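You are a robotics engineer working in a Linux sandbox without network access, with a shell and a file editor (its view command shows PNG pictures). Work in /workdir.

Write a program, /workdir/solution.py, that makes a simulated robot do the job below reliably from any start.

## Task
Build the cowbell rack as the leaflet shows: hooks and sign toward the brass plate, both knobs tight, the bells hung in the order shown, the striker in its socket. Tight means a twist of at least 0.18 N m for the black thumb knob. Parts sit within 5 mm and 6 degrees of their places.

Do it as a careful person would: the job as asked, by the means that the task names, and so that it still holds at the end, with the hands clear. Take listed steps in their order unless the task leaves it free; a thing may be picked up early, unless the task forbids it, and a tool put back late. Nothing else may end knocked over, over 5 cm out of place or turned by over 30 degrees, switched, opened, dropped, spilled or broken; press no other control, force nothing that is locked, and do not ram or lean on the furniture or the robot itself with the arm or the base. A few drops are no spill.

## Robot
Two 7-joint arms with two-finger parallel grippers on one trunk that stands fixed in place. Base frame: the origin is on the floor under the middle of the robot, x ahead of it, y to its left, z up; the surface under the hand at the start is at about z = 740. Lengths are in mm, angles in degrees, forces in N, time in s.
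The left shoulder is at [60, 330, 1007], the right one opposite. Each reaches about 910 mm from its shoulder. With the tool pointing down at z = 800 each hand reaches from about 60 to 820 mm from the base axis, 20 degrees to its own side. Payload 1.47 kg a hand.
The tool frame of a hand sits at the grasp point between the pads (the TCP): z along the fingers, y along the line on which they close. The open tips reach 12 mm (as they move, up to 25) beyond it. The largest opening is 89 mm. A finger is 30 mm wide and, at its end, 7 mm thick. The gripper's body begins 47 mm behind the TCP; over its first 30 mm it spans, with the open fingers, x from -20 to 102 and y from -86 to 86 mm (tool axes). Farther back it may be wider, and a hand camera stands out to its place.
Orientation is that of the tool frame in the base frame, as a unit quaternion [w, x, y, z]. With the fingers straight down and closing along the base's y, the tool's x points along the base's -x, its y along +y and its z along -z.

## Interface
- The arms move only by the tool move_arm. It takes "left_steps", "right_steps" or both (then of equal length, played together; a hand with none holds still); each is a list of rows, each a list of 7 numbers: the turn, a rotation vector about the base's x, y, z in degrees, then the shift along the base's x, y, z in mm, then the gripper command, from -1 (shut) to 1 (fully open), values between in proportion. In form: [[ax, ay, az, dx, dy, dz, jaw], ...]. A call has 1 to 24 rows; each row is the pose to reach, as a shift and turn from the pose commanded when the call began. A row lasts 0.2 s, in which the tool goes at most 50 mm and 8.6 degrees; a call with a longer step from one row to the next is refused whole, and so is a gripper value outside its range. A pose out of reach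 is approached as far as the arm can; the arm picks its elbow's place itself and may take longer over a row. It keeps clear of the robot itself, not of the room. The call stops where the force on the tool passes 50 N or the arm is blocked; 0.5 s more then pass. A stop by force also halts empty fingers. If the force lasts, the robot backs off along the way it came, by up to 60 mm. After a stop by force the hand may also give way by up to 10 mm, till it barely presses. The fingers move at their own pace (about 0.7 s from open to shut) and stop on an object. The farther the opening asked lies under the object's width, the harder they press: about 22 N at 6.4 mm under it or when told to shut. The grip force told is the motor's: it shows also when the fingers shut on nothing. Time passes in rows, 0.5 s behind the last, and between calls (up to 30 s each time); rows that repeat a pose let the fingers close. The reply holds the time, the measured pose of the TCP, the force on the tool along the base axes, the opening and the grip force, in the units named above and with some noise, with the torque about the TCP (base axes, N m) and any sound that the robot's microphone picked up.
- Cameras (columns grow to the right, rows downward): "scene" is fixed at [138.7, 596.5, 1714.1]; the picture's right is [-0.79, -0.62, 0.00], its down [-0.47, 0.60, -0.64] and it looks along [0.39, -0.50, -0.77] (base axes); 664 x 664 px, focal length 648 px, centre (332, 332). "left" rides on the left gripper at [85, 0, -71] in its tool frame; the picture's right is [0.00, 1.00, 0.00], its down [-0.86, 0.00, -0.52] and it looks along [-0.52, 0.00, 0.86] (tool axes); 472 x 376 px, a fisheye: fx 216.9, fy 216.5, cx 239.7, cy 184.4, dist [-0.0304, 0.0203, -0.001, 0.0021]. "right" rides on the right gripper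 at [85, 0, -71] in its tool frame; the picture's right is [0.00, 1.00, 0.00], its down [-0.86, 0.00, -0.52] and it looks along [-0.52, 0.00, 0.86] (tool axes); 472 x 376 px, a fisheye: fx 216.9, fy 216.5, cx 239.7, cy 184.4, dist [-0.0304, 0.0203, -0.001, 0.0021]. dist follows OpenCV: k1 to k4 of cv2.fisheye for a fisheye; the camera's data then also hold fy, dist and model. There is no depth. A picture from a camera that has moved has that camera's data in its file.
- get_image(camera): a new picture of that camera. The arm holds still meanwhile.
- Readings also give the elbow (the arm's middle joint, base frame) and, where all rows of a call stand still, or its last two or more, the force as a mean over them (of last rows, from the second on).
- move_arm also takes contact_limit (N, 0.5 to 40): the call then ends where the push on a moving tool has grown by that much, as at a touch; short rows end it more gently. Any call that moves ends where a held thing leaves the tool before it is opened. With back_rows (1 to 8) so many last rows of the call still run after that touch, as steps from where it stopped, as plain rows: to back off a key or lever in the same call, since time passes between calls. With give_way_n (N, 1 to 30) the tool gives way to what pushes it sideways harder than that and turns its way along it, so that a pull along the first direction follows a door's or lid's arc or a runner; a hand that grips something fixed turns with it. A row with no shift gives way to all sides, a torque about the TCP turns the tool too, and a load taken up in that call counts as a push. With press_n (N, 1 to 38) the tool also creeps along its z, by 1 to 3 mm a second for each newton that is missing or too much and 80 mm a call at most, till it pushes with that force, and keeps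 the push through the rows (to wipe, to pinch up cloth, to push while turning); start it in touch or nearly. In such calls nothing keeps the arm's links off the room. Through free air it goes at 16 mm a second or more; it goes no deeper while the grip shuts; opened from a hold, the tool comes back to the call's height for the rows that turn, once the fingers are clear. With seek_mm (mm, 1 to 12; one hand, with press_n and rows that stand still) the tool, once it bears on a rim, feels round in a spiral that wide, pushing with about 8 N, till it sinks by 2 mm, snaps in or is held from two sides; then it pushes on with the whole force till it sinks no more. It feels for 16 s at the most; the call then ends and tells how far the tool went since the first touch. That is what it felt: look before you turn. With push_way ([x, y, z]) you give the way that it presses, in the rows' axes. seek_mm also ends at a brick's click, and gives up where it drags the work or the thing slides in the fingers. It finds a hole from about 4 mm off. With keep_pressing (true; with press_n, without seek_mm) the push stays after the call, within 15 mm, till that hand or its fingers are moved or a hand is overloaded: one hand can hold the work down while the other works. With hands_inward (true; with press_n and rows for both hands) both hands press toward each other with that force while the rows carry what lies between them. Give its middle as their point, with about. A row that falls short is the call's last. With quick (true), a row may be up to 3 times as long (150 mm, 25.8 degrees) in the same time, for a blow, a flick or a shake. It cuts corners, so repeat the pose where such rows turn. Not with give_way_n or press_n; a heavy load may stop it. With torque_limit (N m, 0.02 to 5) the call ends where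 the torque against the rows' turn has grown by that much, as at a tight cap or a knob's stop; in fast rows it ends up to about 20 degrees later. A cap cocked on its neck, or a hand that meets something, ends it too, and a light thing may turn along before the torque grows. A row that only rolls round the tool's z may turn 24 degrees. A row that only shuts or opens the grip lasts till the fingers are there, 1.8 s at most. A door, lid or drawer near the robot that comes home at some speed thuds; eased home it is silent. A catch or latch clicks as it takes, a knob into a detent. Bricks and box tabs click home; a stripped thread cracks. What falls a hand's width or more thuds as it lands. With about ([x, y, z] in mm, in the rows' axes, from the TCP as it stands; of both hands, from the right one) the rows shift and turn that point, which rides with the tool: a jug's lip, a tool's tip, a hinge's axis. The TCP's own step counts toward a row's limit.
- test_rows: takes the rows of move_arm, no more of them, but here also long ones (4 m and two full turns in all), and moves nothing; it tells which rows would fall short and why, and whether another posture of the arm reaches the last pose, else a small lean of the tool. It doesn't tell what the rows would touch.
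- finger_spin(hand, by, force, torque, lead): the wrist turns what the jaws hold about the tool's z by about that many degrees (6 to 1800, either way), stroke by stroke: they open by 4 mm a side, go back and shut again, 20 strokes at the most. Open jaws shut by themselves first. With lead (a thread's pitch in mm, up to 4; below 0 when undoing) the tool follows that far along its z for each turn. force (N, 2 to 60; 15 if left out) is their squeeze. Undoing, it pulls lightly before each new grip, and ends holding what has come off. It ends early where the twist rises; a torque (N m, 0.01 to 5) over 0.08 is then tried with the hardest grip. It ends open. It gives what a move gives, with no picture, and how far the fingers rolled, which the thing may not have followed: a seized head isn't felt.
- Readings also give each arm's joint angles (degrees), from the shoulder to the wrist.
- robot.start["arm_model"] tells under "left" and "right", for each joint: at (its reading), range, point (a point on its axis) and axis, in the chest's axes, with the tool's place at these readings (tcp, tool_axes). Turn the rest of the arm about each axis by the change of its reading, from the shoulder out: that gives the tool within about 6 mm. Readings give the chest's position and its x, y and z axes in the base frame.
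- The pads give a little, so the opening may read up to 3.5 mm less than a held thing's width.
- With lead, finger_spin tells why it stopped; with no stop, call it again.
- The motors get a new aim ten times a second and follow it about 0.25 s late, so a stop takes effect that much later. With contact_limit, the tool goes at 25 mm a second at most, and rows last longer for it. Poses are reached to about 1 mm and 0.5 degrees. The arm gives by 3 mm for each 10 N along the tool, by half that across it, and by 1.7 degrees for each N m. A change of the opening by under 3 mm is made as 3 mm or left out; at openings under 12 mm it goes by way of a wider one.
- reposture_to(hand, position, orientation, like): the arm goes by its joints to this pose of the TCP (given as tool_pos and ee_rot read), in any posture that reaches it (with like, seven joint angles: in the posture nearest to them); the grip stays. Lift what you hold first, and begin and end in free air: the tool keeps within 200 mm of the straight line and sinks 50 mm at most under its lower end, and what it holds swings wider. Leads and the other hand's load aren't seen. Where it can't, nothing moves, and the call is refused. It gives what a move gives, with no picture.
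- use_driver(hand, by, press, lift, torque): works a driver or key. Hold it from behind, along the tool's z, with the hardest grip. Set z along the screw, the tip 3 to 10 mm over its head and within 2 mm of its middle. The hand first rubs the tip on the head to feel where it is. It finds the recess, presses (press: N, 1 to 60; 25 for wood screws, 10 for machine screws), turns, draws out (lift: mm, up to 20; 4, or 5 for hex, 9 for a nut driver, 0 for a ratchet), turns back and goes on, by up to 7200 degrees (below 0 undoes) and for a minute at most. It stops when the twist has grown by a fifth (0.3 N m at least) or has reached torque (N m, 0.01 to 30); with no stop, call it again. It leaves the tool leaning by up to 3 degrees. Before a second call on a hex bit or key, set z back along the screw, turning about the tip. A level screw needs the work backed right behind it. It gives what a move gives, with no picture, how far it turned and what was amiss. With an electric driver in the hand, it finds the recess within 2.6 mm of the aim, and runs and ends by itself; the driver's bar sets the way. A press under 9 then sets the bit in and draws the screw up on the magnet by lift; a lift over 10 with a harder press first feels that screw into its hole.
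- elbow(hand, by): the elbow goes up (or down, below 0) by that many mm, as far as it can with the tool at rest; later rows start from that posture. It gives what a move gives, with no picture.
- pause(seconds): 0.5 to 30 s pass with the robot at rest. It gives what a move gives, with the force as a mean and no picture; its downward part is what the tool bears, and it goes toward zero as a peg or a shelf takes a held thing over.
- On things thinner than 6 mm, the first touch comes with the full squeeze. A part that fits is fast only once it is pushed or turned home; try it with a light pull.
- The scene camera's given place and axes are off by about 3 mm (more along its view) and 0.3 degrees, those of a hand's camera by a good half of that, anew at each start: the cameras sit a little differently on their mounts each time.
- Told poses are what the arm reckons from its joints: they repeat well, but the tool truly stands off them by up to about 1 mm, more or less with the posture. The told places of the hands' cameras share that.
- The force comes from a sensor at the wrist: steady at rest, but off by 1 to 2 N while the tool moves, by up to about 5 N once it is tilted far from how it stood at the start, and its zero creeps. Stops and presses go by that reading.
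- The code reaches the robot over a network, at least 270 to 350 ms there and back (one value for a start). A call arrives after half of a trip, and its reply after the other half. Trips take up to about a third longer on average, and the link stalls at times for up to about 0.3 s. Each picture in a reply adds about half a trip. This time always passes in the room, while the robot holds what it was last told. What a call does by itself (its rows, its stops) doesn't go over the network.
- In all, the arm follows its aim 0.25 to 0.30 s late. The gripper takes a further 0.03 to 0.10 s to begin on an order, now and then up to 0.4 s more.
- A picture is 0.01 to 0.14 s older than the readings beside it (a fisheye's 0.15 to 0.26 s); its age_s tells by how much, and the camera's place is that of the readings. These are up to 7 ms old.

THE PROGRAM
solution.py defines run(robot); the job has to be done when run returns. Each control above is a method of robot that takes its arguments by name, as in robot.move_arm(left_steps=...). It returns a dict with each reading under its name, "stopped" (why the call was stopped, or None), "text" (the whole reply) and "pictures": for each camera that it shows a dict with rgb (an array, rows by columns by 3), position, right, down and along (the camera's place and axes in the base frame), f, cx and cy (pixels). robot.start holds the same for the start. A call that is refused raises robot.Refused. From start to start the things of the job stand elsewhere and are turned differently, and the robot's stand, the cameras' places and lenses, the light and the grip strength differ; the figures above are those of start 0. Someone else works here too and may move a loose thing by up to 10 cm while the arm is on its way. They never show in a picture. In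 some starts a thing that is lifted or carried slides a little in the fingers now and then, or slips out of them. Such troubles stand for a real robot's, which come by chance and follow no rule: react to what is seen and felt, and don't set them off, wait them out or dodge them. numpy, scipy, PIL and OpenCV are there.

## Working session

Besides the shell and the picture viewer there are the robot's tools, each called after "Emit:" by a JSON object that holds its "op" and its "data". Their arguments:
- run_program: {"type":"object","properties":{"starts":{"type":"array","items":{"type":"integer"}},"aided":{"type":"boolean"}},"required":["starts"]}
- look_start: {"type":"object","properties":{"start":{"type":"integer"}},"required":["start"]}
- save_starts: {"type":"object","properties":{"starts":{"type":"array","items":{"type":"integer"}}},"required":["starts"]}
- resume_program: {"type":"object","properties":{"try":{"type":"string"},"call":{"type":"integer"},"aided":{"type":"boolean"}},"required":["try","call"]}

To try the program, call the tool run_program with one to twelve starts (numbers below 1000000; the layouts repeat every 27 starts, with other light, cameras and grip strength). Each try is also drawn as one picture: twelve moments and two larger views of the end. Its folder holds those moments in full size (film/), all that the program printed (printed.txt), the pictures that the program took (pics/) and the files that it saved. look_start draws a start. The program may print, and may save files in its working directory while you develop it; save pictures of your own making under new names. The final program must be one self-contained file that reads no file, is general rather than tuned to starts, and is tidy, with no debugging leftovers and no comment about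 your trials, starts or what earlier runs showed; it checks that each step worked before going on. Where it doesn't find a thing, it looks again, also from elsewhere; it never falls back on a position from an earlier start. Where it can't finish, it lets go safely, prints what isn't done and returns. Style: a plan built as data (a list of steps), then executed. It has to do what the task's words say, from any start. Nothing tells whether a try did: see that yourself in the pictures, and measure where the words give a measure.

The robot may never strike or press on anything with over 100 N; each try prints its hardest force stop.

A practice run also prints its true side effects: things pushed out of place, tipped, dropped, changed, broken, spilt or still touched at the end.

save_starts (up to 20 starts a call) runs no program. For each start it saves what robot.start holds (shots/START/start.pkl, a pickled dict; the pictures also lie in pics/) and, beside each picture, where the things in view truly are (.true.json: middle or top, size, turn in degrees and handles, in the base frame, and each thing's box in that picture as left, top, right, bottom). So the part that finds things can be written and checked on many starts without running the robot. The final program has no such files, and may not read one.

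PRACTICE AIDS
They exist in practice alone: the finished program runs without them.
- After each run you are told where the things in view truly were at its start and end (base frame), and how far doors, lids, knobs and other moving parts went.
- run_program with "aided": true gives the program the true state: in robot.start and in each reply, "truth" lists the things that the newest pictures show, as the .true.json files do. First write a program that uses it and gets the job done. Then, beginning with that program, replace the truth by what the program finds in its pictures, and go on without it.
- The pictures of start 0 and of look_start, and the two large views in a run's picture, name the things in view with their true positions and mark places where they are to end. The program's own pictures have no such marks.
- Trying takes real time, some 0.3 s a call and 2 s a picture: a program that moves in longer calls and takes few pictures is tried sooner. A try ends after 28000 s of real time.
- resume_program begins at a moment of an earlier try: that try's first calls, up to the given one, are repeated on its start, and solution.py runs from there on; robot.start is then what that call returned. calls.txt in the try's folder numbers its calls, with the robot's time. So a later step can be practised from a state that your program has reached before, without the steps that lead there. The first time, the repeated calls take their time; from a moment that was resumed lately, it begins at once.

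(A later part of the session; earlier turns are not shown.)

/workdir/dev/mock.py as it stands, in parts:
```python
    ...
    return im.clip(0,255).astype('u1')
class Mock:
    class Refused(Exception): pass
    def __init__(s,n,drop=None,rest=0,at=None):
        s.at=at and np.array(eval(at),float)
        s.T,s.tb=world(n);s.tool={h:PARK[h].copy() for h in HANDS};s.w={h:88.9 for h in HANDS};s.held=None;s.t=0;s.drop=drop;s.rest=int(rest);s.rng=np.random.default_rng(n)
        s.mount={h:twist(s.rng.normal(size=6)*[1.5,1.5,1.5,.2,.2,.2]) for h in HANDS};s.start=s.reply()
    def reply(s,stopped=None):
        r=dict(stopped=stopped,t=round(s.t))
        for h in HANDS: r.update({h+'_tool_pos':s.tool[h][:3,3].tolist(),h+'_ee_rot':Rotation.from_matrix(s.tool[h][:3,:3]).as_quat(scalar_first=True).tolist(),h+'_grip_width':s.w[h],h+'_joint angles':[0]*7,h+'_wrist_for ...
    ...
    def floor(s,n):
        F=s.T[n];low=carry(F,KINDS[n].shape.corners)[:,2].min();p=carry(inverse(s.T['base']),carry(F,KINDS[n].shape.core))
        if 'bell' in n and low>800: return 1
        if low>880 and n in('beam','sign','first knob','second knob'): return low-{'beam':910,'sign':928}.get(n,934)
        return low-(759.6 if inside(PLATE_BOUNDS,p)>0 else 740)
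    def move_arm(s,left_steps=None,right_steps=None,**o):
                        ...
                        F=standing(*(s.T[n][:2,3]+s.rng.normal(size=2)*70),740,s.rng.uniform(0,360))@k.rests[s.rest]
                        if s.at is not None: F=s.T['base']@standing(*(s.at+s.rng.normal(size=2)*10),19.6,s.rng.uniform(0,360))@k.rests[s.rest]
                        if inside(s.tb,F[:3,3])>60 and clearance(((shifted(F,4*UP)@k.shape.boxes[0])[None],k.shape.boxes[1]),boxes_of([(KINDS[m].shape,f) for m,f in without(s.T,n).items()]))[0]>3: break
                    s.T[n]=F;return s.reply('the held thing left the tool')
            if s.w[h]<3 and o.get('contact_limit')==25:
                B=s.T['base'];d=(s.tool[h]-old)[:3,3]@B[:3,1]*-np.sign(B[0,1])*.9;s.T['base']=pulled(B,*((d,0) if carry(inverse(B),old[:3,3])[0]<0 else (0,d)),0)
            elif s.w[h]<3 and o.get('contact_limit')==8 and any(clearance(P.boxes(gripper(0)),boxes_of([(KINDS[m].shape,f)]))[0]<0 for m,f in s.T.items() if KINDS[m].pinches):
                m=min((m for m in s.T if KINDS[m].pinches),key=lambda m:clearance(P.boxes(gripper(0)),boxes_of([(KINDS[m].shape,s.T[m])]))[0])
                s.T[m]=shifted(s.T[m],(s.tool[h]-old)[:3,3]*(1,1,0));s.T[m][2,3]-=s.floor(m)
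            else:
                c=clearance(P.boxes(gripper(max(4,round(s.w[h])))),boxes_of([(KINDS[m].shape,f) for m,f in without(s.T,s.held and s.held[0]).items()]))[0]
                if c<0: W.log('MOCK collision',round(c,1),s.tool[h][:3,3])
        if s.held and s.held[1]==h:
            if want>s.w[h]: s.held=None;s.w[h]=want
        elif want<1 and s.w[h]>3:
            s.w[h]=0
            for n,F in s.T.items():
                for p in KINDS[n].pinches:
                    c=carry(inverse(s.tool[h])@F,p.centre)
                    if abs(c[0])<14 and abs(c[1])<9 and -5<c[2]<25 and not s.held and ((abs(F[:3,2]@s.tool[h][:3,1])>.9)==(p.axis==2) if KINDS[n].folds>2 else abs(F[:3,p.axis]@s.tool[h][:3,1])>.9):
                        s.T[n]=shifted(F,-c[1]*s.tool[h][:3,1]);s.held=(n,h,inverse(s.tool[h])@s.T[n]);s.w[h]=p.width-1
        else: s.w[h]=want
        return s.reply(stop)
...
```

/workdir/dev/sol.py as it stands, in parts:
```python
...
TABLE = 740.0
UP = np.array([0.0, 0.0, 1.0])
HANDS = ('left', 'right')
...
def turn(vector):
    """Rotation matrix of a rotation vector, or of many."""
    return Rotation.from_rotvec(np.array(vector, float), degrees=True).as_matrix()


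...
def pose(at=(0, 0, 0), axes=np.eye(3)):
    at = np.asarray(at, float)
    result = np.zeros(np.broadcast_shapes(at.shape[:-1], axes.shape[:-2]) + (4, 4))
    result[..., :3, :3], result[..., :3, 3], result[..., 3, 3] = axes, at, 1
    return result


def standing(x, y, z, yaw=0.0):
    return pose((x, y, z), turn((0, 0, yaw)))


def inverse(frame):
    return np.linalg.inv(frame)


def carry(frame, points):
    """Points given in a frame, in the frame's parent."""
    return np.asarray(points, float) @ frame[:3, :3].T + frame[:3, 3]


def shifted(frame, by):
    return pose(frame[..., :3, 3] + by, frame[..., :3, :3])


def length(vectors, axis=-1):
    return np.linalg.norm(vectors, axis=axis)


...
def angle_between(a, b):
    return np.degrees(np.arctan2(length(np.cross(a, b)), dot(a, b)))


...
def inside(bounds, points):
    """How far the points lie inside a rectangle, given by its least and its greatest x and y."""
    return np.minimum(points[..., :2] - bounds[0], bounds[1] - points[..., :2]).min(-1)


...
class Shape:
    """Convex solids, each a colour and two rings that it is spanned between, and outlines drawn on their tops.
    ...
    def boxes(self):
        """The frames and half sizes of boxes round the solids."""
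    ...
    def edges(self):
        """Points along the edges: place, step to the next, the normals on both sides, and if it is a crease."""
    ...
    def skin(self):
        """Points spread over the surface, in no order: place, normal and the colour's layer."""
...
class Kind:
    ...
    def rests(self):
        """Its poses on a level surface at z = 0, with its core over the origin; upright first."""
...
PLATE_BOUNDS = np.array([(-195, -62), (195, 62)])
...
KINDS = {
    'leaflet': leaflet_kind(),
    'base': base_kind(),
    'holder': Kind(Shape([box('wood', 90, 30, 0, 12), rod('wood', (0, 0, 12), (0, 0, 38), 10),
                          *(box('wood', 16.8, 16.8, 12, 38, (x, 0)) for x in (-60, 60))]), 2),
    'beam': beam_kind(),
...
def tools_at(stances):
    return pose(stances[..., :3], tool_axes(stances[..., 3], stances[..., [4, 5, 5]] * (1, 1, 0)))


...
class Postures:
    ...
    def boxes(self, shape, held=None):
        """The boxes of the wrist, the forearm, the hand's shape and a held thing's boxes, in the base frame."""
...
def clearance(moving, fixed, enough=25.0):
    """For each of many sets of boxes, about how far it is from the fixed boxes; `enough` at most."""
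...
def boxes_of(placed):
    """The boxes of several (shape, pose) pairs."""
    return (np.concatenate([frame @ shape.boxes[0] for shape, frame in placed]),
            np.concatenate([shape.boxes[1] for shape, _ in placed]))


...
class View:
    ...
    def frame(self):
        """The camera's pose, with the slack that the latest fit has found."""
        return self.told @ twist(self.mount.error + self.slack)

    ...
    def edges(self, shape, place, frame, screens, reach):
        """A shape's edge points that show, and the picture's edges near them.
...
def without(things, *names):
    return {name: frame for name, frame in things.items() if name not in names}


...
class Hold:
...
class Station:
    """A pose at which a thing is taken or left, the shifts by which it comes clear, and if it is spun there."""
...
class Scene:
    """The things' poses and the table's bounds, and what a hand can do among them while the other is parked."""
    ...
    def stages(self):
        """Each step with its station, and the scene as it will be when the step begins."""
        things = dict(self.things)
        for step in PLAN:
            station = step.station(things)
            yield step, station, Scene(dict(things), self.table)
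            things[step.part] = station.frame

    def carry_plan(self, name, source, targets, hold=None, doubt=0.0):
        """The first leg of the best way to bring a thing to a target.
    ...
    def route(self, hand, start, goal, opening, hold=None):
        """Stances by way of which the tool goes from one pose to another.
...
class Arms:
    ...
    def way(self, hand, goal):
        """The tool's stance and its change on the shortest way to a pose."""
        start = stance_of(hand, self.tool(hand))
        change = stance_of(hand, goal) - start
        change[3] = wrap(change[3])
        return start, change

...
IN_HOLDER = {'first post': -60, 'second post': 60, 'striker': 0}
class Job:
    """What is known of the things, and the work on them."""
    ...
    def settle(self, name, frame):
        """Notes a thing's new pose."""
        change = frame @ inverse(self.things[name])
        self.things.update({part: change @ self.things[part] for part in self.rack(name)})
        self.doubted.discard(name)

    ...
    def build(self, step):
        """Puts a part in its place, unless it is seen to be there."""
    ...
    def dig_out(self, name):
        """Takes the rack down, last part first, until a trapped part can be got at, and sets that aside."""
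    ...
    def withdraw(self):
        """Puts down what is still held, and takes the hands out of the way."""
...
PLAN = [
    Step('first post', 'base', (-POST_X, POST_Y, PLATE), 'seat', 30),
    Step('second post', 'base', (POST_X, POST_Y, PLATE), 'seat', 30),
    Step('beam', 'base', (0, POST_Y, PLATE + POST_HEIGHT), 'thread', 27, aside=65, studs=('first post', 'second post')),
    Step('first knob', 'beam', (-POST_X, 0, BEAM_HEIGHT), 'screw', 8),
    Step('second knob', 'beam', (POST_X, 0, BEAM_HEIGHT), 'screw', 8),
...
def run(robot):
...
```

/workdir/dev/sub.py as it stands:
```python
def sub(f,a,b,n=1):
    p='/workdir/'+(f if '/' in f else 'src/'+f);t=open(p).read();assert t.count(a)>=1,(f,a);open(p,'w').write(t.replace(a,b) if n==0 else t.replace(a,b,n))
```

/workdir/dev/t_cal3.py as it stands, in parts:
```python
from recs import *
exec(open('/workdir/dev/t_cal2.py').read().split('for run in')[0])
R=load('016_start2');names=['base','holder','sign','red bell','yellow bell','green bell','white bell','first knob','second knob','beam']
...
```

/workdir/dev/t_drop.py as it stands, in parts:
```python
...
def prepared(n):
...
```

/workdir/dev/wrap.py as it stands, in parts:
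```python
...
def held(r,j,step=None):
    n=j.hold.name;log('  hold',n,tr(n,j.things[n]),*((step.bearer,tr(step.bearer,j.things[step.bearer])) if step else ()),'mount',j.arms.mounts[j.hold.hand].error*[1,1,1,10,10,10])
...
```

```bash
cd /workdir && for d in mock/4:sign:3:-20,10 ; do echo == $d; grep -A400 -m1 "TROUBLE a part" "$d/log.txt" | grep -E "TROUBLE|STEP|ASIDE|shove|plan|search|END|Error|PRINT Not" | cut -c1-170; done; grep -A1000 -m1 "TROUBLE a part" "mock/18:white_bell:1:0,-30/log.txt" | grep -E "STEP|ASIDE|shove|plan .*held|END" | cut -c1-150
```

```text
== mock/4:sign:3:-20,10
[291 73s] TROUBLE a part slipped out of the right hand [(array([ 543.6,   -8.4, 1011. ]), [0, 0, 0, 0, 0, 0, 0], 0)] 
[299 76s]   search sign 2 0.92 [ 663.1 -188.9  766. ] [-76.6 -56.3  56.3] | truth d[-0.1 -0.1 -0.4] yaw -82 tilt 0
[299 83s] TROUBLE no hand can bring the sign to its place [(array([557.9, -70.9, 937.6]), [0, 0, 0, 0, 0, 0, 0], np.float64(88.9))] 
[306 86s]   search sign 2 0.90 [ 615.2 -174.2  766. ] [-60.1  81.9 -81.9] | truth d[ 0.   0.1 -0.4] yaw -82 tilt 0
[306 91s] TROUBLE no hand can bring the sign to its place [(array([ 587.6, -270.8, 1011.1]), [0, 0, 0, 0, 0, 0, 0], np.float64(88.9))] 
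[306 92s]  shove sign left [ 672.3  -98.4  792.2 -180.    -0.   -48. ] [-52.5 -90.9] lift 0
[323 97s]   search sign 2 0.19 [ 571.3 -271.4  810. ] [ 81.3  60.6 -81.3] | truth d[ 31.5  38.6 -64. ] yaw -82 tilt 0
[330 109s]   search sign 4 0.16 [615.5 -86.7 830. ] [-99.5 -43.3 -99.5] | truth d[ -36.9 -188.3  -84. ] yaw -82 tilt 0
[361 145s]   search sign 14 0.18 [ 562.2 -280.   746. ] [-60.2  81.9 -81.9] | truth d[ 9.6 30.7  0. ] yaw -82 tilt 0
[366 180s]   search sign 16 0.13 [ 630.  -121.9  766. ] [ 73.3 -62.5 -62.5] | truth d[  -9.6 -130.8  -20. ] yaw -82 tilt 0
[366 180s] TROUBLE the sign is not to be found [(array([ 688.6, -208.6, 1047.6]), [0, 0, 0, 0, 0, 0, 0], np.float64(88.9))] 
[375 185s]   search sign 2 0.36 [ 592.6 -260.8  740. ] [  0.  -0. -82.] | truth d[  3.1   4.  -19. ] yaw -82 tilt 0
[389 188s] TROUBLE the sign is not where it was [(array([ 654. , -189.1, 1023.4]), [0, 0, 0, 0, 0, 0, 0], np.float64(88.9))] 
[395 192s]   search sign 2 0.20 [ 597.  -174.1  760. ] [ -0.   -0.  109.2] | truth d[ -1.4 -82.6 -39. ] yaw -82 tilt 0
[404 203s]   search sign 4 0.29 [633.9 178.  810. ] [-55.1  77.2  55.1] | truth d[ -46.3 -458.4  -64. ] yaw -82 tilt 0
[433 236s]   search sign 14 0.36 [ 558.  -292.8  746. ] [-60.2  81.9 -81.9] | truth d[13.8 43.5  0. ] yaw -82 tilt 0
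[440 268s]   search sign 16 0.21 [ 595.9 -262.3  740. ] [ -0.   -0.  -82.4] | truth d[ -0.2   5.6 -19. ] yaw -82 tilt 0
[440 268s] TROUBLE the sign is not to be found [(array([ 500.6, -352. ,  873.6]), [0, 0, 0, 0, 0, 0, 0], np.float64(88.9))] 
[442 268s] STEP review
[456 274s]   search sign 2 0.33 [ 590.2 -137.1  760. ] [ 0.   0.  99.8] | truth d[   5.5 -119.6  -39. ] yaw -82 tilt 0
[461 285s]   search sign 4 0.23 [ 632.7 -249.   830. ] [-86.1  56.6  86.1] | truth d[-27.1 -30.7 -84. ] yaw -82 tilt 0
[493 320s]   search sign 14 0.23 [ 578.5 -290.2  740. ] [   0.     0.  -108.1] | truth d[ 17.2  33.5 -19. ] yaw -82 tilt 0
[498 359s]   search sign 16 0.34 [ 576.8 -248.2  747.2] [ -30.4   41.7 -100.9] | truth d[  2.   -3.2 -18.9] yaw -82 tilt 0
[498 359s] TROUBLE the sign is not to be found [(array([ 522.7, -403.3,  863.3]), [0, 0, 0, 0, 0, 0, 0], np.float64(88.9))] 
[505 365s]   search sign 2 0.28 [ 588.4 -126.1  760. ] [ 0.   0.  99.8] | truth d[   7.3 -130.7  -39. ] yaw -82 tilt 0
[511 376s]   search sign 4 0.20 [ 665.4 -269.6  830. ] [-89.7  53.3  89.7] | truth d[-57.7  -9.1 -84. ] yaw -82 tilt 0
[543 411s]   search sign 14 0.09 [ 597.6 -166.   760. ] [ -0.    0.  107.2] | truth d[ -2.  -90.7 -39. ] yaw -82 tilt 0
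[548 449s]   search sign 16 0.25 [ 871.2 -129.8  810. ] [ 85.6  57.  -85.6] | truth d[-265.9 -103.9  -64. ] yaw -82 tilt 0
[548 449s] TROUBLE the sign is not to be found [(array([ 660.8, -145.8, 1050.3]), [0, 0, 0, 0, 0, 0, 0], np.float64(88.9))] 
[555 455s]   search sign 2 0.34 [595.1 217.6 810. ] [ 64.8  72.1 -64.8] | truth d[  -2.1 -449.5  -64. ] yaw -82 tilt 0
[562 466s]   search sign 4 0.33 [ 604.9 -243.   760. ] [ -0.   0. -83.] | truth d[ -9.2 -13.7 -39. ] yaw -82 tilt 0
[591 500s]   search sign 14 0.17 [ 633.9 -153.3  766. ] [ 73.5 -62.2 -62.2] | truth d[-13.5 -99.3 -20. ] yaw -82 tilt 0
[596 533s]   search sign 16 0.18 [ 633.5 -153.3  766. ] [ 73.4 -62.5 -62.4] | truth d[-13.1 -99.4 -20. ] yaw -82 tilt 0
[596 533s] TROUBLE the sign is not to be found [(array([ 660.8, -145.8, 1050.3]), [0, 0, 0, 0, 0, 0, 0], np.float64(88.9))] 
[596 533s] PRINT Not done: sign, red bell, yellow bell, green bell, white bell, striker - the sign is not to be found
[597 533s] END {'beam', 'second post', 'first post', 'first knob', 'second knob'} t 1620
[361 118s] STEP review
[371 129s] ASIDE green bell
[381 131s]  plan green bell held left pinch (0, 0, 55.8) from [682.   57.  942.2  10.1  -0.1   0.4] to [ 452.  -193.1  813.6  -59.9    0.1    0. ] 
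[391 135s] ASIDE yellow bell
[404 137s]  plan yellow bell held right pinch (0, 0, 61.599999999999994) from [698.7 -15.  943.   10.3   1.7  -9.8] to [ 660.7 -323.   820.8    0.    
[413 142s] ASIDE red bell
[422 144s]  plan red bell held right pinch (0, 0, 68) from [711.3 -88.  943.1   9.9   1.9  -9.5] to [ 538.8 -319.9  827.1   60.1    8.8   -4.9] 
[431 150s] ASIDE sign
[442 151s]  plan sign held left pinch (0, 0, 34) from [ 569.3    0.5 1006.1  -80.1   -0.1   -0.1] to [612.2 397.  791.9   0.    0.    0.5] 
[451 155s] ASIDE second knob
[461 158s]  plan second knob held left pinch (0, 0, 9) from [581.  172.8 986.3 -20.1  -0.1  -0.1] to [447.  -98.  767.5 -45.    0.    0. ] 
[468 162s] ASIDE first knob
[481 165s]  plan first knob held right pinch (0, 0, 9) from [ 639.6 -158.2  986.4    9.9   -0.    -0.1] to [432.  -8. 768.  45.   0.  -0.] 
[488 169s] ASIDE beam
[500 171s]  plan beam held left pinch (0, 0, 10) from [546.4  -3.5 982.5 -80.1  -0.1  -0.1] to [612.  486.9 767.3  15.    0.2  -0. ] 
[507 172s] ASIDE white bell
[515 178s]  plan white bell held left pinch (0, 0, 50.7) from [638.8  44.1 819.5 -41.7   1.8   2. ] to [417.3 538.  770.   60.   -2.3   1.4] 
[523 179s] STEP beam
[531 180s]  plan beam held left pinch (0, 0, 10) from [612.  486.9 798.5  15.    0.   -0. ] to [609.9   7.3 937.2 -80.1   0.   -0.1] 
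[547 181s] STEP first knob
[556 183s]  plan first knob held right pinch (0, 0, 9) from [432.1  -7.8 797.5  45.    0.    0. ] to [ 638.8 -157.8  956.1    9.8   -0.    -0. ] 
[569 184s] STEP second knob
[580 185s]  plan second knob held left pinch (0, 0, 9) from [447.1 -98.1 797.5 -45.    0.   -0. ] to [581.4 172.9 955.6 -20.2  -0.   -0. ] 
[593 187s] STEP sign
[602 188s]  plan sign held left pinch (0, 0, 34) from [611.8 397.  822.5   0.    0.    0. ] to [609.9   7.9 980.1 -80.2  -0.5  -0.1] 
[616 189s] STEP red bell
[626 191s]  plan red bell held right pinch (0, 0, 68) from [ 539.7 -318.   860.2   60.2    8.7   -5. ] to [670.9 -94.4 933.4   9.9   1.9 -10. ] 
[642 193s] STEP yellow bell
[651 195s]  plan yellow bell held right pinch (0, 0, 61.599999999999994) from [ 662.8 -322.9  853.8   -0.2   -0.   -10. ] to [658.4 -21.8 933.8   9.8 
[668 197s] STEP green bell
[680 198s]  plan green bell held left pinch (0, 0, 55.8) from [ 452.2 -193.1  844.3  -60.    -0.     0. ] to [640.7  50.2 929.3   9.8  -0.1   0. ] 
[697 202s] STEP white bell
[706 212s]  plan white bell held left pinch (0, 0, 50.7) from [417.3 537.9 799.5  60.1  -2.3   1.3] to [412.6 122.  769.7   0.1  -0.    2.6] RELAY
[727 220s]  plan white bell held right pinch (0, 0, 22.200000000000003) from [438.6 122.1 797.6   0.    0.  -57.3] to [447.3 120.5 771.8 150.1 -20.1 -
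[748 222s]  plan white bell held left pinch (0, 0, 50.7) from [461.7 112.4 839.2 -29.7   0.   -0. ] to [627.4 123.4 928.9   9.8  -0.1   0.1] 
[763 225s] STEP striker
[772 227s]  plan striker held left pinch (0, 0, 96) from [566.1 304.1 902.8   1.3  -0.2  10. ] to [647.1 190.9 865.9  54.9  -8.2   5.6] 
[785 229s] STEP review
[792 231s] END {'red bell', 'second knob', 'first knob', 'green bell', 'striker', 'second post', 'yellow bell', 'white bell', 'beam', 'sign', 'first p
```

```bash
cd /workdir && python - <<'EOF'
import sys;sys.path.insert(0,'/workdir/dev')
from sub import sub
sub('dev/mock.py',"class Mock:",'''def settle(k,F,B):
    """Lets a part sink and tip until it rests on the table and the plate."""
    pts=np.vstack([k.shape.edges[0],k.shape.skin[0],k.shape.corners])-k.shape.core;c=carry(F,k.shape.core);R=F[:3,:3];Bi=inverse(B)
    def h(R):
        p=pts@R.T+c*(1,1,0);return (np.where(inside(PLATE_BOUNDS,carry(Bi,p))>0,759.3,740)-p[:,2]).max()
    best=h(R);moves=[turn(a*turn(w*UP)@B[:3,0]) for a in(3,1,.3) for w in range(0,360,15)]
    for _ in range(60):
        hs=[h(m@R) for m in moves];i=np.argmin(hs)
        if hs[i]>best-.01: break
        best,R=hs[i],moves[i]@R
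    return pose((*c[:2],best),R)@pose(-k.shape.core)
class Mock:''')
sub('dev/mock.py',"s.T[m][2,3]-=s.floor(m)","s.T[m]=settle(KINDS[m],s.T[m],s.T['base'])")
sub('dev/mock.py',"if want>s.w[h]: s.held=None;s.w[h]=want","""if want>s.w[h]:
                n=s.held[0];s.held=None;s.w[h]=want
                if carry(s.T[n],KINDS[n].shape.corners)[:,2].min()<745: s.T[n]=settle(KINDS[n],s.T[n],s.T['base'])""")
EOF
cat > dev/t_recover.py <<'EOF'
"""Drops one part off its real route and lets the program recover in the mock: t_recover.py seed ..."""
from mock import *
from t_drop import prepared
import mock
class Done(Exception): pass
WEIGHTS={'post':[0,1],'knob':[.35,.35,.3],'sign':[0,0,0,.5,.5],'beam':[1,0,0],'bell':[.2,.6,.2],'striker':[0,1]}
def case(seed):
    rng=np.random.default_rng(seed);n=seed%27;T,tb=prepared(n);i=int(rng.integers(0,11))
    step,station,stage=list(Scene(T,tb).stages())[i];name=step.part;k=KINDS[name];T=stage.things
    src=Station(T[name],(45 if name in IN_HOLDER else 30)*UP[None])
    try:
        leg=stage.carry_plan(name,src,[station])
        if leg.target is not station:
            T[name]=leg.end;src=Station(T[name],30*UP[None]);leg=stage.carry_plan(name,src,[station])
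        nodes=stage.route(leg.hand,shifted(leg.start,src.way[-1])@leg.grasp.frame,shifted(leg.end,leg.target.way[-1])@leg.grasp.frame,round(leg.grasp.pinch.width),Hold(name,leg.hand,leg.grasp))
        d=np.r_[0,np.cumsum(length(np.diff(nodes[:,:3],axis=0))+5)];f=rng.uniform(.4,1)*d[-1]
        at=carry(tools_at(np.array([np.interp(f,d,c) for c in nodes.T]))@inverse(leg.grasp.frame),k.shape.core)
    except Trouble: at=station.frame[:3,3]+station.way[-1]
    w=WEIGHTS[name.split()[-1]];r=rng.choice(len(w),p=w)
    others=[(KINDS[m].shape,f) for m,f in without(T,name,'base').items()]+[(Shape(KINDS['base'].shape.solids[2:]),T['base'])]
    for j in range(300):
        p=at+rng.normal(size=3)*(35+j/4);F=standing(p[0],p[1],TABLE,rng.uniform(0,360))@k.rests[r]
        if inside(tb,p)<15: continue
        F=settle(k,F,T['base'])
        if clearance(((F@k.shape.boxes[0])[None],k.shape.boxes[1]),boxes_of(others))[0]>0: break
    tilt=min(angle_between(F[2,:3],R[2,:3]) for R in k.rests)
    return n,i,T,tb,F,at,r,tilt
if __name__=='__main__':
  for a in sys.argv[1:]:
    d=f'/workdir/mock/r{a}';os.system(f'rm -rf {d};mkdir -p {d}');os.chdir(d);W.LOG=None;W.N[0]=31;W.REC.clear();t0=W.T0=time.time()
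    m=Mock(int(a)%27);m.mount={h:np.eye(4) for h in HANDS};j0=sol.Job(m)
    n,i,T,tb,F,at,r,tilt=case(int(a));step=PLAN[i];name=step.part;m.T={**T,name:F};m.tb=tb;res=['FAIL']
    def fn(spy):
        j=sol.Job(spy);j.scene=Scene({**T,name:pose((*at[:2],TABLE))},tb);j.built={s.part for s in PLAN[:i]};j.begun=j.built|{name};j.tight={p for p in j.built if 'knob' in p};j.doubted={name}
        try:
            try: j.build(step);res[0]='ok'
            except Trouble:
                j.withdraw();j.dig_out(name)
                if name not in j.begun: res[0]='dug'
                else: j.build(step);res[0]='ok2'
        except Trouble as e: res[0]='FAIL '+str(e)
    W.run(m,fn);t=open('log.txt').read();os.system('rm -f rec.stream')
    print(a,name,'rest',r,'tilt',round(tilt),carry(inverse(T['base'])@F,KINDS[name].shape.core)[:2].round().astype(int),res[0],'calls',W.N[0]-31,'cpu',round(time.time()-t0),{k[:4]:t.count(k) for k in('TROUBLE','RELAY','MOCK','ASIDE','shove') if k in t},flush=True)
EOF
cd dev; (export OMP_NUM_THREADS=1 OPENBLAS_NUM_THREADS=1; nohup python t_recover.py $(seq 0 2 79) > /tmp/rec_a.txt 2>&1 & nohup python t_recover.py $(seq 1 2 79) > /tmp/rec_b.txt 2>&1 &) ; sleep 570; cat /tmp/rec_?.txt
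```

```text
0 white bell rest 0 tilt 0 [268 -30] ok calls 28 cpu 6 {}
2 white bell rest 2 tilt 0 [ 163 -221] ok calls 50 cpu 13 {'RELA': 2}
4 yellow bell rest 2 tilt 0 [  96 -111] ok calls 70 cpu 23 {'RELA': 4}
1 sign rest 3 tilt 5 [-47 -62] ok calls 55 cpu 16 {'RELA': 2}
3 green bell rest 2 tilt 8 [-220  -11] FAIL no hand can get at the green bell calls 212 cpu 148 {'TROU': 35, 'ASID': 14}
5 yellow bell rest 1 tilt 14 [-61 -67] ok calls 56 cpu 19 {'RELA': 2}
7 striker rest 1 tilt 3 [193 -13] dug calls 208 cpu 184 {'TROU': 23, 'ASID': 9}
9 second knob rest 1 tilt 9 [-17 -61] ok calls 64 cpu 196 {'RELA': 5, 'MOCK': 12}
11 second post rest 1 tilt 0 [138  25] ok calls 29 cpu 6 {}
```

```bash
cd /workdir && grep -E "TROUBLE|STEP|ASIDE|shove|plan|search|END|Error|PRINT Not" mock/r6/log.txt | cut -c1-150 | head -40; echo; grep -E "TROUBLE|STEP|ASIDE|shove|plan|search|END|Error|PRINT Not" mock/r3/log.txt | cut -c1-110 | sed -n '1,8p;26,60p'; grep -E "MOCK|plan" mock/r9/log.txt | cut -c1-170
```

```text
[31 1s]  plan second knob  left pinch (0, 0, 9) from [413.  419.  767.5   7.   -0.    0. ] to [615.1 -39.1 955.5 -28.    0.    0. ] 
[31 1s] STEP second knob
[38 3s]   search second knob 2 0.65 [504.9 199.  754. ] [-56.1  76.8  56.1] | truth d[-1.8 -4.  -0.7] yaw -43 tilt 0
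[38 22s] TROUBLE no hand can bring the second knob to its place [(array([466. , 133.6, 939.2]), [0, 0, 0, 0, 0, 0, 0], np.float64(88.9))] 
[45 24s]   search second knob 2 0.64 [504.5 215.2 754. ] [ 58.6  75.5 -58.6] | truth d[-0.8  0.9 -0.7] yaw -43 tilt 0
[45 113s]  plan second knob  right pinch (0, 0, 11) from [493.5 201.  772.  194.4   3.7 -14.5] to [453.9 126.3 775.   60.   -0.    0. ] RELAY
[58 114s] TROUBLE the fingers missed the second knob [(array([484.4, 198.6, 807.7]), [0, 0, 0, 0, 0, 0, 0], np.float64(28.0))] 
[65 116s]   search second knob 2 0.56 [509.9 213.1 754. ] [ 77.9  63.3 -77.9] | truth d[-0.2  1.1 -0.7] yaw -31 tilt 0
[72 122s]   search second knob 4 0.67 [514.1 200.3 757.7] [-121.1   53.9   98.1] | truth d[ 1.9 -3.1 -1.5] yaw -31 tilt 0
[72 134s] TROUBLE no hand can bring the second knob to its place [(array([467.4, 267.4, 824.4]), [0, 0, 0, 0, 0, 0, 0], np.float64(88.9))] 
[72 134s]  shove second knob right [521.6 188.7 791.7  75.   -6.5 -24.1] [-80.4  67.5] lift 0
[89 137s]   search second knob 2 0.00 [ 332. -558.  740.] [0. 0. 0.] | truth d[ 98.5 826.    2.3] yaw -31 tilt 0
[95 142s]   search second knob 4 0.50 [633.6 -52.6 774. ] [ 2.1 90.  -2.1] | truth d[-214.1  321.1  -20.7] yaw -31 tilt 0
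[122 159s]   search second knob 14 0.56 [422.  265.3 754. ] [-20.5  88.3  20.5] | truth d[-1.4 -2.2 -0.7] yaw -31 tilt 0
[122 249s]  plan second knob  left pinch (0, 0, 9) from [430.1 269.3 772.5  26.1   0.   -0. ] to [452.  221.  772.5 -90.    0.   -0. ] RELAY
[132 350s]  plan second knob held left pinch (0, 0, 9) from [430.9 270.6 802.5  29.2   0.   -0. ] to [452.  220.9 771.4 -90.    0.   -0. ] RELAY
[139 381s]  plan second knob  right pinch (0, 0, 14.5) from [454.5 198.7 767.5  93.4  59.9   3.6] to [438.9 225.5 770.9 165.   -7.8 -29. ] RELAY
[151 385s]  plan second knob held right pinch (0, 0, 14.5) from [455.2 199.4 797.5  95.7  59.7   5.9] to [438.9 225.5 770.9 165.   -7.8 -29. ] RELAY
[157 385s] TROUBLE the second knob does not go into its place [(array([438.9, 225.5, 800.9]), [0, 0, 0, 0, 0, 0, 0], 27)] 
[157 387s]  plan second knob held right pinch (0, 0, 14.5) from [438.9 225.5 800.9 165.   -7.8 -29. ] to [438.9 225.5 770.9 165.   -7.8 -29. ] RELAY
[160 387s] TROUBLE the second knob does not go into its place [(array([438.9, 225.5, 800.9]), [0, 0, 0, 0, 0, 0, 0], 27)] 
[160 389s]  plan second knob held right pinch (0, 0, 14.5) from [438.9 225.5 800.9 165.   -7.8 -29. ] to [438.9 225.5 770.9 165.   -7.8 -29. ] RELAY
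[163 389s] TROUBLE the second knob does not go into its place [(array([438.9, 225.5, 800.9]), [0, 0, 0, 0, 0, 0, 0], 27)] 
[163 390s]  plan second knob held right pinch (0, 0, 14.5) from [438.9 225.5 800.9 165.   -7.8 -29. ] to [445.2 128.7 770.9 120.  -26.  -15. ] RELAY
[168 390s] TROUBLE the second knob does not go into its place [(array([445.2, 128.7, 800.9]), [0, 0, 0, 0, 0, 0, 0], 27)] 
[168 391s]  plan second knob held right pinch (0, 0, 14.5) from [445.2 128.7 800.9 120.  -26.  -15. ] to [445.2 128.7 770.9 120.  -26.  -15. ] RELAY
[171 392s] TROUBLE the second knob does not go into its place [(array([445.2, 128.7, 800.9]), [0, 0, 0, 0, 0, 0, 0], 27)] 
[171 393s]  plan second knob held right pinch (0, 0, 14.5) from [445.2 128.7 800.9 120.  -26.  -15. ] to [445.2 128.7 770.9 120.  -26.  -15. ] 
[174 393s] TROUBLE the second knob does not go into its place [(array([445.2, 128.7, 800.9]), [0, 0, 0, 0, 0, 0, 0], 27)] 
[181 397s]  plan second knob  right pinch (0, 0, 9) from [452.  117.  774.8  45.    0.   -0. ] to [ 632.  -258.   767.5   -0.     0.    -0. ] 
[181 397s] STEP second knob
[181 398s]  plan second knob  right pinch (0, 0, 9) from [452.  117.  774.8  45.    0.   -0. ] to [615.1 -39.1 955.5  32.    0.   -0. ] 
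[186 398s] TROUBLE the second knob is not where it was [(array([452. , 117. , 811.8]), [0, 0, 0, 0, 0, 0, 0], np.float64(45.99999999999999))] 
[193 401s]   search second knob 2 0.00 [ 332. -558.  740.] [0. 0. 0.] | truth d[118.  672.7   2.8] yaw 44 tilt 0
[200 406s]   search second knob 4 0.00 [ 332. -558.  740.] [0. 0. 0.] | truth d[118.  672.7   2.8] yaw 44 tilt 0
[228 418s]   search second knob 14 0.74 [451.4 125.4 754. ] [ 74.4  65.8 -74.4] | truth d[-0.1  0.2 -0.2] yaw 44 tilt 0

[31 0s]  plan green bell  right pinch (0, 0, 55.8) from [ 637.1 -527.1  818.    10.     1.7   -9.8] to [651.1 
[31 1s] STEP green bell
[35 4s]   search green bell 2 0.66 [ 748.2 -248.6  764. ] [-131.    12.4  112.3] | truth d[ 1.2 -2.3  5.6] yaw
[35 7s] TROUBLE no hand can bring the green bell to its place [(array([ 662.7, -281.9,  918.8]), [0, 0, 0, 0, 
[41 9s]   search green bell 2 0.71 [ 750.3 -248.9  764. ] [-130.6   13.3  111.9] | truth d[-0.9 -2.4  5.6] yaw
[41 12s] TROUBLE no hand can bring the green bell to its place [(array([ 675.6, -155.2, 1011.1]), [0, 0, 0, 0,
[50 15s]   search green bell 2 0.71 [ 750.4 -249.2  764. ] [-130.5   13.4  111.9] | truth d[-1.  -2.2  5.6] ya
[50 17s] TROUBLE no hand can bring the green bell to its place [(array([ 677.7, -155.3, 1011.1]), [0, 0, 0, 0,
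[105 49s] TROUBLE no hand can bring the green bell to its place [(array([ 677.4, -155.3, 1011.1]), [0, 0, 0, 0
[105 53s] TROUBLE no hand can bring the green bell to its place [(array([ 677.4, -155.3, 1011.1]), [0, 0, 0, 0
[105 53s] ASIDE yellow bell
[105 54s]  plan yellow bell  right pinch (0, 0, 61.599999999999994) from [676.  -70.6 932.7  19.6   3.4  -9.4]
[115 55s]  plan yellow bell held right pinch (0, 0, 61.599999999999994) from [715.4 -56.5 945.7  19.6   3.3  -
[125 60s] TROUBLE no hand can bring the green bell to its place [(array([ 481.6, -223.8,  860.4]), [0, 0, 0, 0
[125 60s] ASIDE red bell
[125 61s]  plan red bell  right pinch (0, 0, 68) from [ 700.8 -140.3  932.7   19.6    3.4   -9.4] to [ 652.2 -
[134 63s]  plan red bell held right pinch (0, 0, 68) from [ 740.6 -126.1  945.7   19.8    3.4   -9.4] to [ 652
[144 68s] TROUBLE no hand can bring the green bell to its place [(array([ 646.2, -388. ,  866.8]), [0, 0, 0, 0
[144 68s] ASIDE sign
[144 69s]  plan sign  right pinch (0, 0, 34) from [623.8 -50.  980.5 109.6   0.   -0. ] to [ 527.  -428.   792
[154 70s]  plan sign held right pinch (0, 0, 34) from [ 591.3  -61.5 1006.5  109.7   -0.     0. ] to [ 526.9 -
[161 75s] TROUBLE no hand can bring the green bell to its place [(array([ 526.6, -427.8,  829.9]), [0, 0, 0, 0
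[161 75s] ASIDE second knob
[161 76s]  plan second knob  left pinch (0, 0, 9) from [567.4 108.3 955.5 -25.4   0.    0. ] to [527.  237.  7
[171 78s]  plan second knob held left pinch (0, 0, 9) from [567.3 108.3 986.5 -25.4  -0.    0. ] to [527.1 237
[178 82s] TROUBLE no hand can bring the green bell to its place [(array([527.1, 237. , 804.5]), [0, 0, 0, 0, 0
[178 82s] ASIDE first knob
[178 83s]  plan first knob  right pinch (0, 0, 9) from [ 680.2 -208.2  955.5    4.6    0.    -0. ] to [ 527.  
[188 85s]  plan first knob held right pinch (0, 0, 9) from [ 680.3 -208.1  986.5    4.6   -0.     0. ] to [ 52
[195 90s] TROUBLE no hand can bring the green bell to its place [(array([ 527. , -318. ,  804.5]), [0, 0, 0, 0
[195 90s] ASIDE beam
[195 91s]  plan beam  right pinch (0, 0, 10) from [623.8 -50.  938.5 109.6   0.   -0. ] to [ 677.  -538.   768
[203 92s]  plan beam held right pinch (0, 0, 10) from [562.4 -71.6 982.5 109.7  -0.    0. ] to [ 676.9 -538.  
[211 94s] ASIDE green bell
[211 97s] TROUBLE no hand can bring the green bell to its place [(array([ 676.6, -537.9,  806.4]), [0, 0, 0, 0
[218 101s]   search green bell 2 0.61 [ 746.7 -248.9  764. ] [-130.8   12.7  112.1] | truth d[ 2.7 -2.1  5.6] 
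[218 101s] ASIDE green bell
[218 104s] TROUBLE no hand can bring the green bell to its place [(array([ 730.2, -164.3,  930.8]), [0, 0, 0, 
[223 108s]   search green bell 2 0.60 [ 746.6 -248.8  764. ] [-131.    12.3  112.3] | truth d[ 2.9 -2.   5.6] 
[223 108s] ASIDE green bell
[223 111s] TROUBLE no hand can bring the green bell to its place [(array([ 730.4, -324.4,  930.8]), [0, 0, 0, 
[223 111s] TROUBLE no hand can get at the green bell [(array([ 730.4, -324.4,  930.8]), [0, 0, 0, 0, 0, 0, 0],
[227 115s]   search green bell 2 0.60 [ 746.5 -248.8  764. ] [-131.    12.4  112.3] | truth d[ 2.9 -2.   5.6] 
[31 2s]  plan second knob  left pinch (0, 0, 9) from [438.  324.  767.5   6.   -0.    0. ] to [467.  102.  767.5 -30.    0.    0. ] RELAY
[31 2s]  plan second knob  right pinch (0, 0, 9) from [467.  102.  767.5  45.   -0.    0. ] to [ 680.3 -116.6  955.5   17.6   -0.     0. ] 
[37 75s]  plan second knob  left pinch (0, 0, 9) from [577.1  63.1 790.  -49.1  19.6 -22.7] to [517.   58.  772.5 -90.    0.   -0. ] RELAY
[43 76s] MOCK collision -0.4 [574.4  60.5 796.4]
[43 76s] MOCK collision -2.6 [575.8  61.6 793.2]
[43 76s] MOCK collision -2.9 [577.2  62.8 790. ]
[43 76s] MOCK collision -2.9 [577.2  62.8 790. ]
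[44 76s] MOCK collision -2.9 [577.2  62.8 790. ]
[44 76s] MOCK collision -2.9 [577.2  62.8 790. ]
[47 141s]  plan second knob held left pinch (0, 0, 9) from [577.2  62.8 820.  -50.3  19.2 -23.1] to [517.   57.9 773.4 -90.    0.   -0. ] RELAY
[54 190s]  plan second knob  left pinch (0, 0, 14.5) from [517.2  31.9 770.4 -89.3  30.    0.4] to [503.8  42.8 768.   60.   52.  -30. ] RELAY
[57 190s] MOCK collision -0.5 [517.3  28.2 776.8]
[57 190s] MOCK collision -2.9 [517.3  30.1 773.6]
[57 190s] MOCK collision -2.9 [517.2  31.9 770.4]
[57 190s] MOCK collision -2.9 [517.2  31.9 770.4]
[58 190s] MOCK collision -2.9 [517.2  31.9 770.4]
[58 190s] MOCK collision -2.9 [517.2  31.9 770.4]
[61 192s]  plan second knob held left pinch (0, 0, 14.5) from [517.2  31.9 800.4 -89.3  30.    0.4] to [503.7  42.6 768.   60.   52.  -30. ] RELAY
[69 194s]  plan second knob  right pinch (0, 0, 9) from [512.   57.  767.5  45.   -0.   -0. ] to [ 680.3 -116.6  955.5   17.6   -0.     0. ] 
[82 194s]  plan second knob held right pinch (0, 0, 9) from [512.   57.  797.5  45.   -0.   -0. ] to [ 680.4 -116.6  955.6   17.6   -0.     0. ] 
```

```bash
cd /workdir && cat src/40_vision.py | sed -n 1,140p; cat /tmp/rec_?.txt | tail -n +1
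```

```text
# ---------------------------------------------------------------------------------------------------- vision

# Colours against the table's: the means and spreads of log(red * blue / green^2), log(red / blue) and log(brightness).
COLOURS = {
    'table': [((0, -0.02, 0.02), (0.045, 0.09, 0.13)), ((0, 0.07, -0.21), (0.055, 0.13, 0.27))],
    'slate': [((0.37, -0.1, -0.08), (0.06, 0.07, 0.11)), ((0.38, -0.07, -0.2), (0.065, 0.13, 0.2))],
    'black': [((0.27, -0.01, -1.54), (0.16, 0.22, 0.45)), ((0.3, -0.02, -0.71), (0.12, 0.17, 0.21))],
    'white': [((0.28, 0.01, 0.6), (0.06, 0.09, 0.14)), ((0.31, 0.16, 0.49), (0.06, 0.11, 0.26)),
              ((0.21, -0.01, 0.33), (0.05, 0.12, 0.2))],
    'wood': [((0.07, 0.93, -0.32), (0.07, 0.16, 0.23)), ((0.14, 0.75, -0.01), (0.07, 0.16, 0.16)),
             ((0.17, 0.67, -0.22), (0.09, 0.19, 0.36)), ((0.24, 0.49, 0.35), (0.06, 0.17, 0.16)),
             ((-0.05, 1.23, -0.74), (0.15, 0.25, 0.37))],
    'yellow': [((-1.57, 2.57, -0.53), (0.36, 0.33, 0.25)), ((-0.62, 1.53, -0.29), (0.28, 0.35, 0.4)),
               ((-0.08, 0.71, 0.15), (0.13, 0.25, 0.32))],
    'red': [((1.86, 2.29, -1.28), (0.48, 0.38, 0.28)), ((1.18, 1.19, -0.47), (0.38, 0.42, 0.4))],
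    'green': [((-2.02, -0.98, -1.06), (0.38, 0.44, 0.31)), ((-0.86, -0.31, -0.46), (0.4, 0.25, 0.48))],
}
LAYER = {colour: layer for layer, colour in enumerate([*COLOURS, 'paper'])}
ALIKE = np.float32([[1 if seen == sought or (seen, sought) == ('white', 'paper')
                     else 0.95 if sought == 'paper' and seen != 'table'
                     else 0.6 * ({seen, sought} in ({'slate', 'black'}, {'wood', 'yellow'}))
                     for sought in LAYER] for seen in COLOURS])
TONES = np.array([[1, -2, 1], [1, 0, -1], [1 / 3, 1 / 3, 1 / 3]], np.float32)
TABLE_CORE = np.array([(490, -540), (990, 540)])
CONTRAST = np.array([[0.33, 0.34, 0.33], [0.8, -0.8, 0], [0.35, 0.35, -0.7]], np.float32)

# How far a fit may shift (mm) and turn (degrees) a thing, along and about the axes of its anchor.
RESTING = (5, 5, 0.03, 0.03, 0.03, 5)
LEVEL = (2, 2, 0.03, 0.03, 0.03, 0.6)
SEATED = (1, 1, 1, 1, 1, 2)
LOOSE = (5, 5, 5, 8, 8, 8)
PINCHED = {name: (0.6, 0.15, 3, 0.25, 0.5, 0.25) for name in KINDS}
PINCHED.update(beam=(0.6, 0.15, 3, 0.25, 2, 0.25), striker=(0.3, 0.3, 3, 2, 2, 0.25))
SWUNG = (4, 0.15, 4, 0.25, 6, 0.25)
VIEW_SLACK = (0.6, 0.6, 0.6, 0.1, 0.1, 0.1)


def twist(values):
    return pose(values[..., :3], turn(values[..., 3:6]))


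@dataclass(eq=False)
class Guess:
    """Where a thing is thought to be, and how far off that may be; the anchor is level at its middle if not given.

    The riders are things that move with it, as (name, pose in its frame).
    """
    name: str
    frame: np.ndarray
    freedom: tuple = RESTING
    anchor: np.ndarray = None
    riders: tuple = ()

    def __post_init__(self):
        self.shape = KINDS[self.name].shape
        if self.anchor is None:
            self.anchor = pose(carry(self.frame, self.shape.middle))

    def moved(self, values):
        return self.anchor @ twist(values) @ inverse(self.anchor) @ self.frame

    def placed(self, frame):
        """The poses of the thing and its riders, if it is at this one."""
        return {self.name: frame, **{name: frame @ seat for name, seat in self.riders}}


class Mount:
    """How a camera truly sits against its told place, how well that is known, and how it renders the table."""

    def __init__(self):
        self.error, self.table_colour = np.zeros(6), None
        self.forget()

    def forget(self):
        self.information = np.diag(1 / np.array([2, 2, 2, 0.25, 0.25, 0.25]) ** 2)


class View:
    """A hand camera's picture. `screens` are the robot's own parts in it, as (shape, pose, margin)."""

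    def __init__(self, picture, mount, screens):
        self.lens, self.mount, self.screens, self.slack = picture, mount, screens, np.zeros(6)
        left, _, right = np.linalg.svd(np.array([picture[key] for key in ('right', 'down', 'along')], float).T)
        self.told = pose(picture['position'], left @ right)
        rgb = np.asarray(picture['rgb'], np.float32)
        self.image = cv2.GaussianBlur(rgb @ CONTRAST.T, (0, 0), 0.6)
        rows, columns = np.indices(rgb.shape[:2])
        x, y = (columns + 0.5 - picture['cx']) / picture['f'], (rows + 0.5 - picture['cy']) / picture['fy']
        angles = np.interp(np.hypot(x, y), self.spread(np.linspace(0, 1.5, 80)), np.linspace(0, 1.5, 80))
        self.rays = np.dstack([unit(np.dstack([x, y])) * np.sin(angles)[..., None], np.cos(angles)])[1::3, 1::3]
        self.valid = (np.hypot(x, y) < 1.05) & (rows > 2) & (y < 0.555)
        self.clear = self.valid & ~self.covered(screens)
        self.colours = self.classify(np.log(cv2.GaussianBlur(rgb, (0, 0), 0.8) + 10))

    @property
    def frame(self):
        """The camera's pose, with the slack that the latest fit has found."""
        return self.told @ twist(self.mount.error + self.slack)

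    def spread(self, angles):
        return angles * np.polyval([*self.lens['dist'][::-1], 1], angles ** 2)

    def project(self, points, frame):
        local = (points - frame[:3, 3]) @ frame[:3, :3]
        aside = np.maximum(np.hypot(local[..., 0], local[..., 1]), 1e-9)
        scale = self.spread(np.minimum(np.arctan2(aside, local[..., 2]), 1.5)) / aside
        focus, centre = (self.lens['f'], self.lens['fy']), (self.lens['cx'] - 0.5, self.lens['cy'] - 0.5)
        return local[..., :2] * scale[..., None] * focus + centre

    @staticmethod
    def pick(image, pixels, *layers):
        """The image's values at the pixels."""
        column, row = np.moveaxis(np.rint(pixels).astype(int), -1, 0)
        return image[(row.clip(0, image.shape[0] - 1), column.clip(0, image.shape[1] - 1), *layers)]

    def covered(self, screens):
        """Which pixels show one of the shapes."""
        frame = self.frame
        return self.enlarged(hidden(frame[:3, 3], carry(frame, 3000 * self.rays.reshape(-1, 3)), screens))

    def enlarged(self, values):
        """Values for the rays, which go through every third pixel, as values for all pixels."""
        image = values.reshape(self.rays.shape[:2]).repeat(3, 0).repeat(3, 1)
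        return np.pad(image, (0, 2), 'edge')[:self.valid.shape[0], :self.valid.shape[1]]

    def table_spots(self):
        """Where the rays meet the table's plane."""
        rays, eye = self.rays @ self.frame[:3, :3].T, self.frame[:3, 3]
        return eye + rays * (eye[2] - TABLE) / np.maximum(-rays[..., 2:], 1e-3)

    def classify(self, logs):
        """At each pixel, how likely each colour is. A camera's first picture has to show mostly table."""
        tones, clear = logs @ TONES.T, self.clear[1::3, 1::3]
        samples, inward = tones[1::3, 1::3][clear], inside(TABLE_CORE, self.table_spots()[clear])
        if self.mount.table_colour is None:
            self.mount.table_colour = np.median(samples[inward > 0], 0)
        for _ in range(2):
            bare = (inward > -150) & np.all(abs(samples - self.mount.table_colour) < (0.11, 0.3, 1.2), 1)
            if bare.sum() > 400:
                self.mount.table_colour = np.median(samples[bare], 0)
0 white bell rest 0 tilt 0 [268 -30] ok calls 28 cpu 6 {}
2 white bell rest 2 tilt 0 [ 163 -221] ok calls 50 cpu 13 {'RELA': 2}
4 yellow bell rest 2 tilt 0 [  96 -111] ok calls 70 cpu 23 {'RELA': 4}
1 sign rest 3 tilt 5 [-47 -62] ok calls 55 cpu 16 {'RELA': 2}
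3 green bell rest 2 tilt 8 [-220  -11] FAIL no hand can get at the green bell calls 212 cpu 148 {'TROU': 35, 'ASID': 14}
5 yellow bell rest 1 tilt 14 [-61 -67] ok calls 56 cpu 19 {'RELA': 2}
7 striker rest 1 tilt 3 [193 -13] dug calls 208 cpu 184 {'TROU': 23, 'ASID': 9}
9 second knob rest 1 tilt 9 [-17 -61] ok calls 64 cpu 196 {'RELA': 5, 'MOCK': 12}
11 second post rest 1 tilt 0 [138  25] ok calls 29 cpu 6 {}
13 white bell rest 2 tilt 9 [ 99 -65] ok calls 55 cpu 14 {'RELA': 2}
15 striker rest 1 tilt 0 [203 -91] ok calls 30 cpu 8 {}
```

```bash
cd /workdir && cat src/40_vision.py | sed -n 140,185p; grep -E "TROUBLE|STEP|ASIDE|shove|plan|search|END|Error|PRINT Not" mock/r6/log.txt | cut -c1-150 | sed -n 34,60p; ls mock/r6 mock/r17| head -50 | tr '\n' ' '
```

```text
                self.mount.table_colour = np.median(samples[bare], 0)
        tones = (tones - self.mount.table_colour).astype(np.float32)
        likely = np.dstack([sum(np.exp(-0.5 * np.sum(((tones - mean) / spread) ** 2, 2)) / np.prod(spread)
                                for mean, spread in np.float32(blobs)) for blobs in COLOURS.values()])
        return np.float16(likely @ ALIKE / (likely.sum(2, keepdims=True) + 0.15))

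    def evidence(self, things, table):
        """At each pixel, how much speaks for or against a thing of each colour, besides the known things.

        A last layer tells how much the pixel has a say.
        """
        colours, unexplained = np.float32(self.colours), np.ones(self.clear.shape, np.float32)
        for colour, layer in LAYER.items():
            parts = [(KINDS[name].shape.parts.get(colour), frame, 20 if colour == 'paper' else 3)
                     for name, frame in things.items()]
            unexplained -= colours[..., layer] * self.covered([part for part in parts if part[0]])
        telling = self.enlarged(np.where(inside(table, self.table_spots()) > 0, 1, 0.25))
        gains = colours * np.float32(1 + telling[..., None]) - 1 - colours[..., [LAYER['table']]]
        return np.float16(np.dstack([gains, np.ones(self.clear.shape)]) * (unexplained.clip(0) * self.clear)[..., None])

    def shows(self, points, frame, screens):
        """The pixels of the points, and which of them can be seen."""
        pixels = self.project(points, frame)
        seen = self.pick(self.valid, pixels)
        seen[seen] = ~hidden(frame[:3, 3], points[seen], [*self.screens, *screens])
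        return pixels, seen

    def edges(self, shape, place, frame, screens, reach):
        """A shape's edge points that show, and the picture's edges near them.

        Gives the points, how a point's shift moves it across its edge in the picture, the offsets and strengths
        of the picture's edges, and each point's weight. The unit is a pixel, or more for a thing that is close.
        """
        points, steps, first, second, creased = shape.edges
        rays = carry(inverse(place), frame[:3, 3]) - points
        first, second = dot(rays, first) > 0, dot(rays, second) > 0
        index = np.flatnonzero((first != second) | (creased & first & second))
        pixels, seen = self.shows(carry(place, points[index]), frame, [(shape, place, -0.15), *screens])
        points, steps, pixels = carry(place, points[index[seen]]), steps[index[seen]], pixels[seen]
        if len(points) < 8:
            return None
        slopes = np.stack([self.project(points + 0.1 * axis, frame) - pixels for axis in np.eye(3)], 2) * 10
        zoom = np.clip(self.lens['f'] / length(points - frame[:3, 3]) / 1.5, 1, 2)[:, None]
        slopes /= zoom[..., None]
        along = np.einsum('nij,nj->ni', slopes, steps @ place[:3, :3].T)
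        across = unit(along)[:, ::-1] * (1, -1)
[193 401s]   search second knob 2 0.00 [ 332. -558.  740.] [0. 0. 0.] | truth d[118.  672.7   2.8] yaw 44 tilt 0
[200 406s]   search second knob 4 0.00 [ 332. -558.  740.] [0. 0. 0.] | truth d[118.  672.7   2.8] yaw 44 tilt 0
[228 418s]   search second knob 14 0.74 [451.4 125.4 754. ] [ 74.4  65.8 -74.4] | truth d[-0.1  0.2 -0.2] yaw 44 tilt 0
[228 534s]  plan second knob  right pinch (0, 0, 14.5) from [448.   97.6 770.4 -97.   29.8  -3.7] to [456.3 116.1 768.  105.   58.   15.5] RELAY
[239 538s]  plan second knob held right pinch (0, 0, 14.5) from [447.9  98.1 800.4 -97.1  29.8  -3.7] to [456.3 100.9 768.  105.   58.   15.5] RELAY
[249 539s] TROUBLE the second knob is not where it was [(array([464.6,  70. , 786.3]), [0, 0, 0, 0, 0, 0, 0], np.float64(34.0))] 
[255 542s]   search second knob 2 0.00 [1028.  330.  740.] [0. 0. 0.] | truth d[-424.6  -33.3  188. ] yaw -88 tilt 0
[261 547s]   search second knob 4 0.31 [615.1  -2.2 760. ] [-0.   0.  39.6] | truth d[-163.1  119.1  -20. ] yaw -102 tilt 0
[295 558s]   search second knob 14 0.74 [452.  116.8 740. ] [ 0.  -0.   5.5] | truth d[-0.   0.2  0. ] yaw -102 tilt 0
mock/r17: log.txt o036_green_bell.jpg o040_green_bell.jpg o053_green_bell.jpg o057_green_bell.jpg rec.stream  mock/r6: log.txt o038_second_knob.jpg o045_second_knob.jpg o053_second_knob.jpg o065_second_knob.jpg o072_second_knob.jpg o089_second_knob.jpg o095_second_knob.jpg o122_second_knob.jpg o127_second_knob.jpg o132_second_knob.jpg o135_second_knob.jpg o139_second_knob.jpg o146_second_knob.jpg o151_second_knob.jpg o155_second_knob.jpg o158_second_knob.jpg o161_second_knob.jpg o166_second_knob.jpg o169_second_knob.jpg o172_second_knob.jpg o186_second_knob.jpg o193_second_knob.jpg o200_second_knob.jpg o228_second_knob.jpg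 o234_second_knob.jpg o239_second_knob.jpg o245_second_knob.jpg o249_second_knob.jpg o255_second_knob.jpg o261_second_knob.jpg o295_second_knob.jpg plan38.pkl plan72.pkl rec.stream 
```

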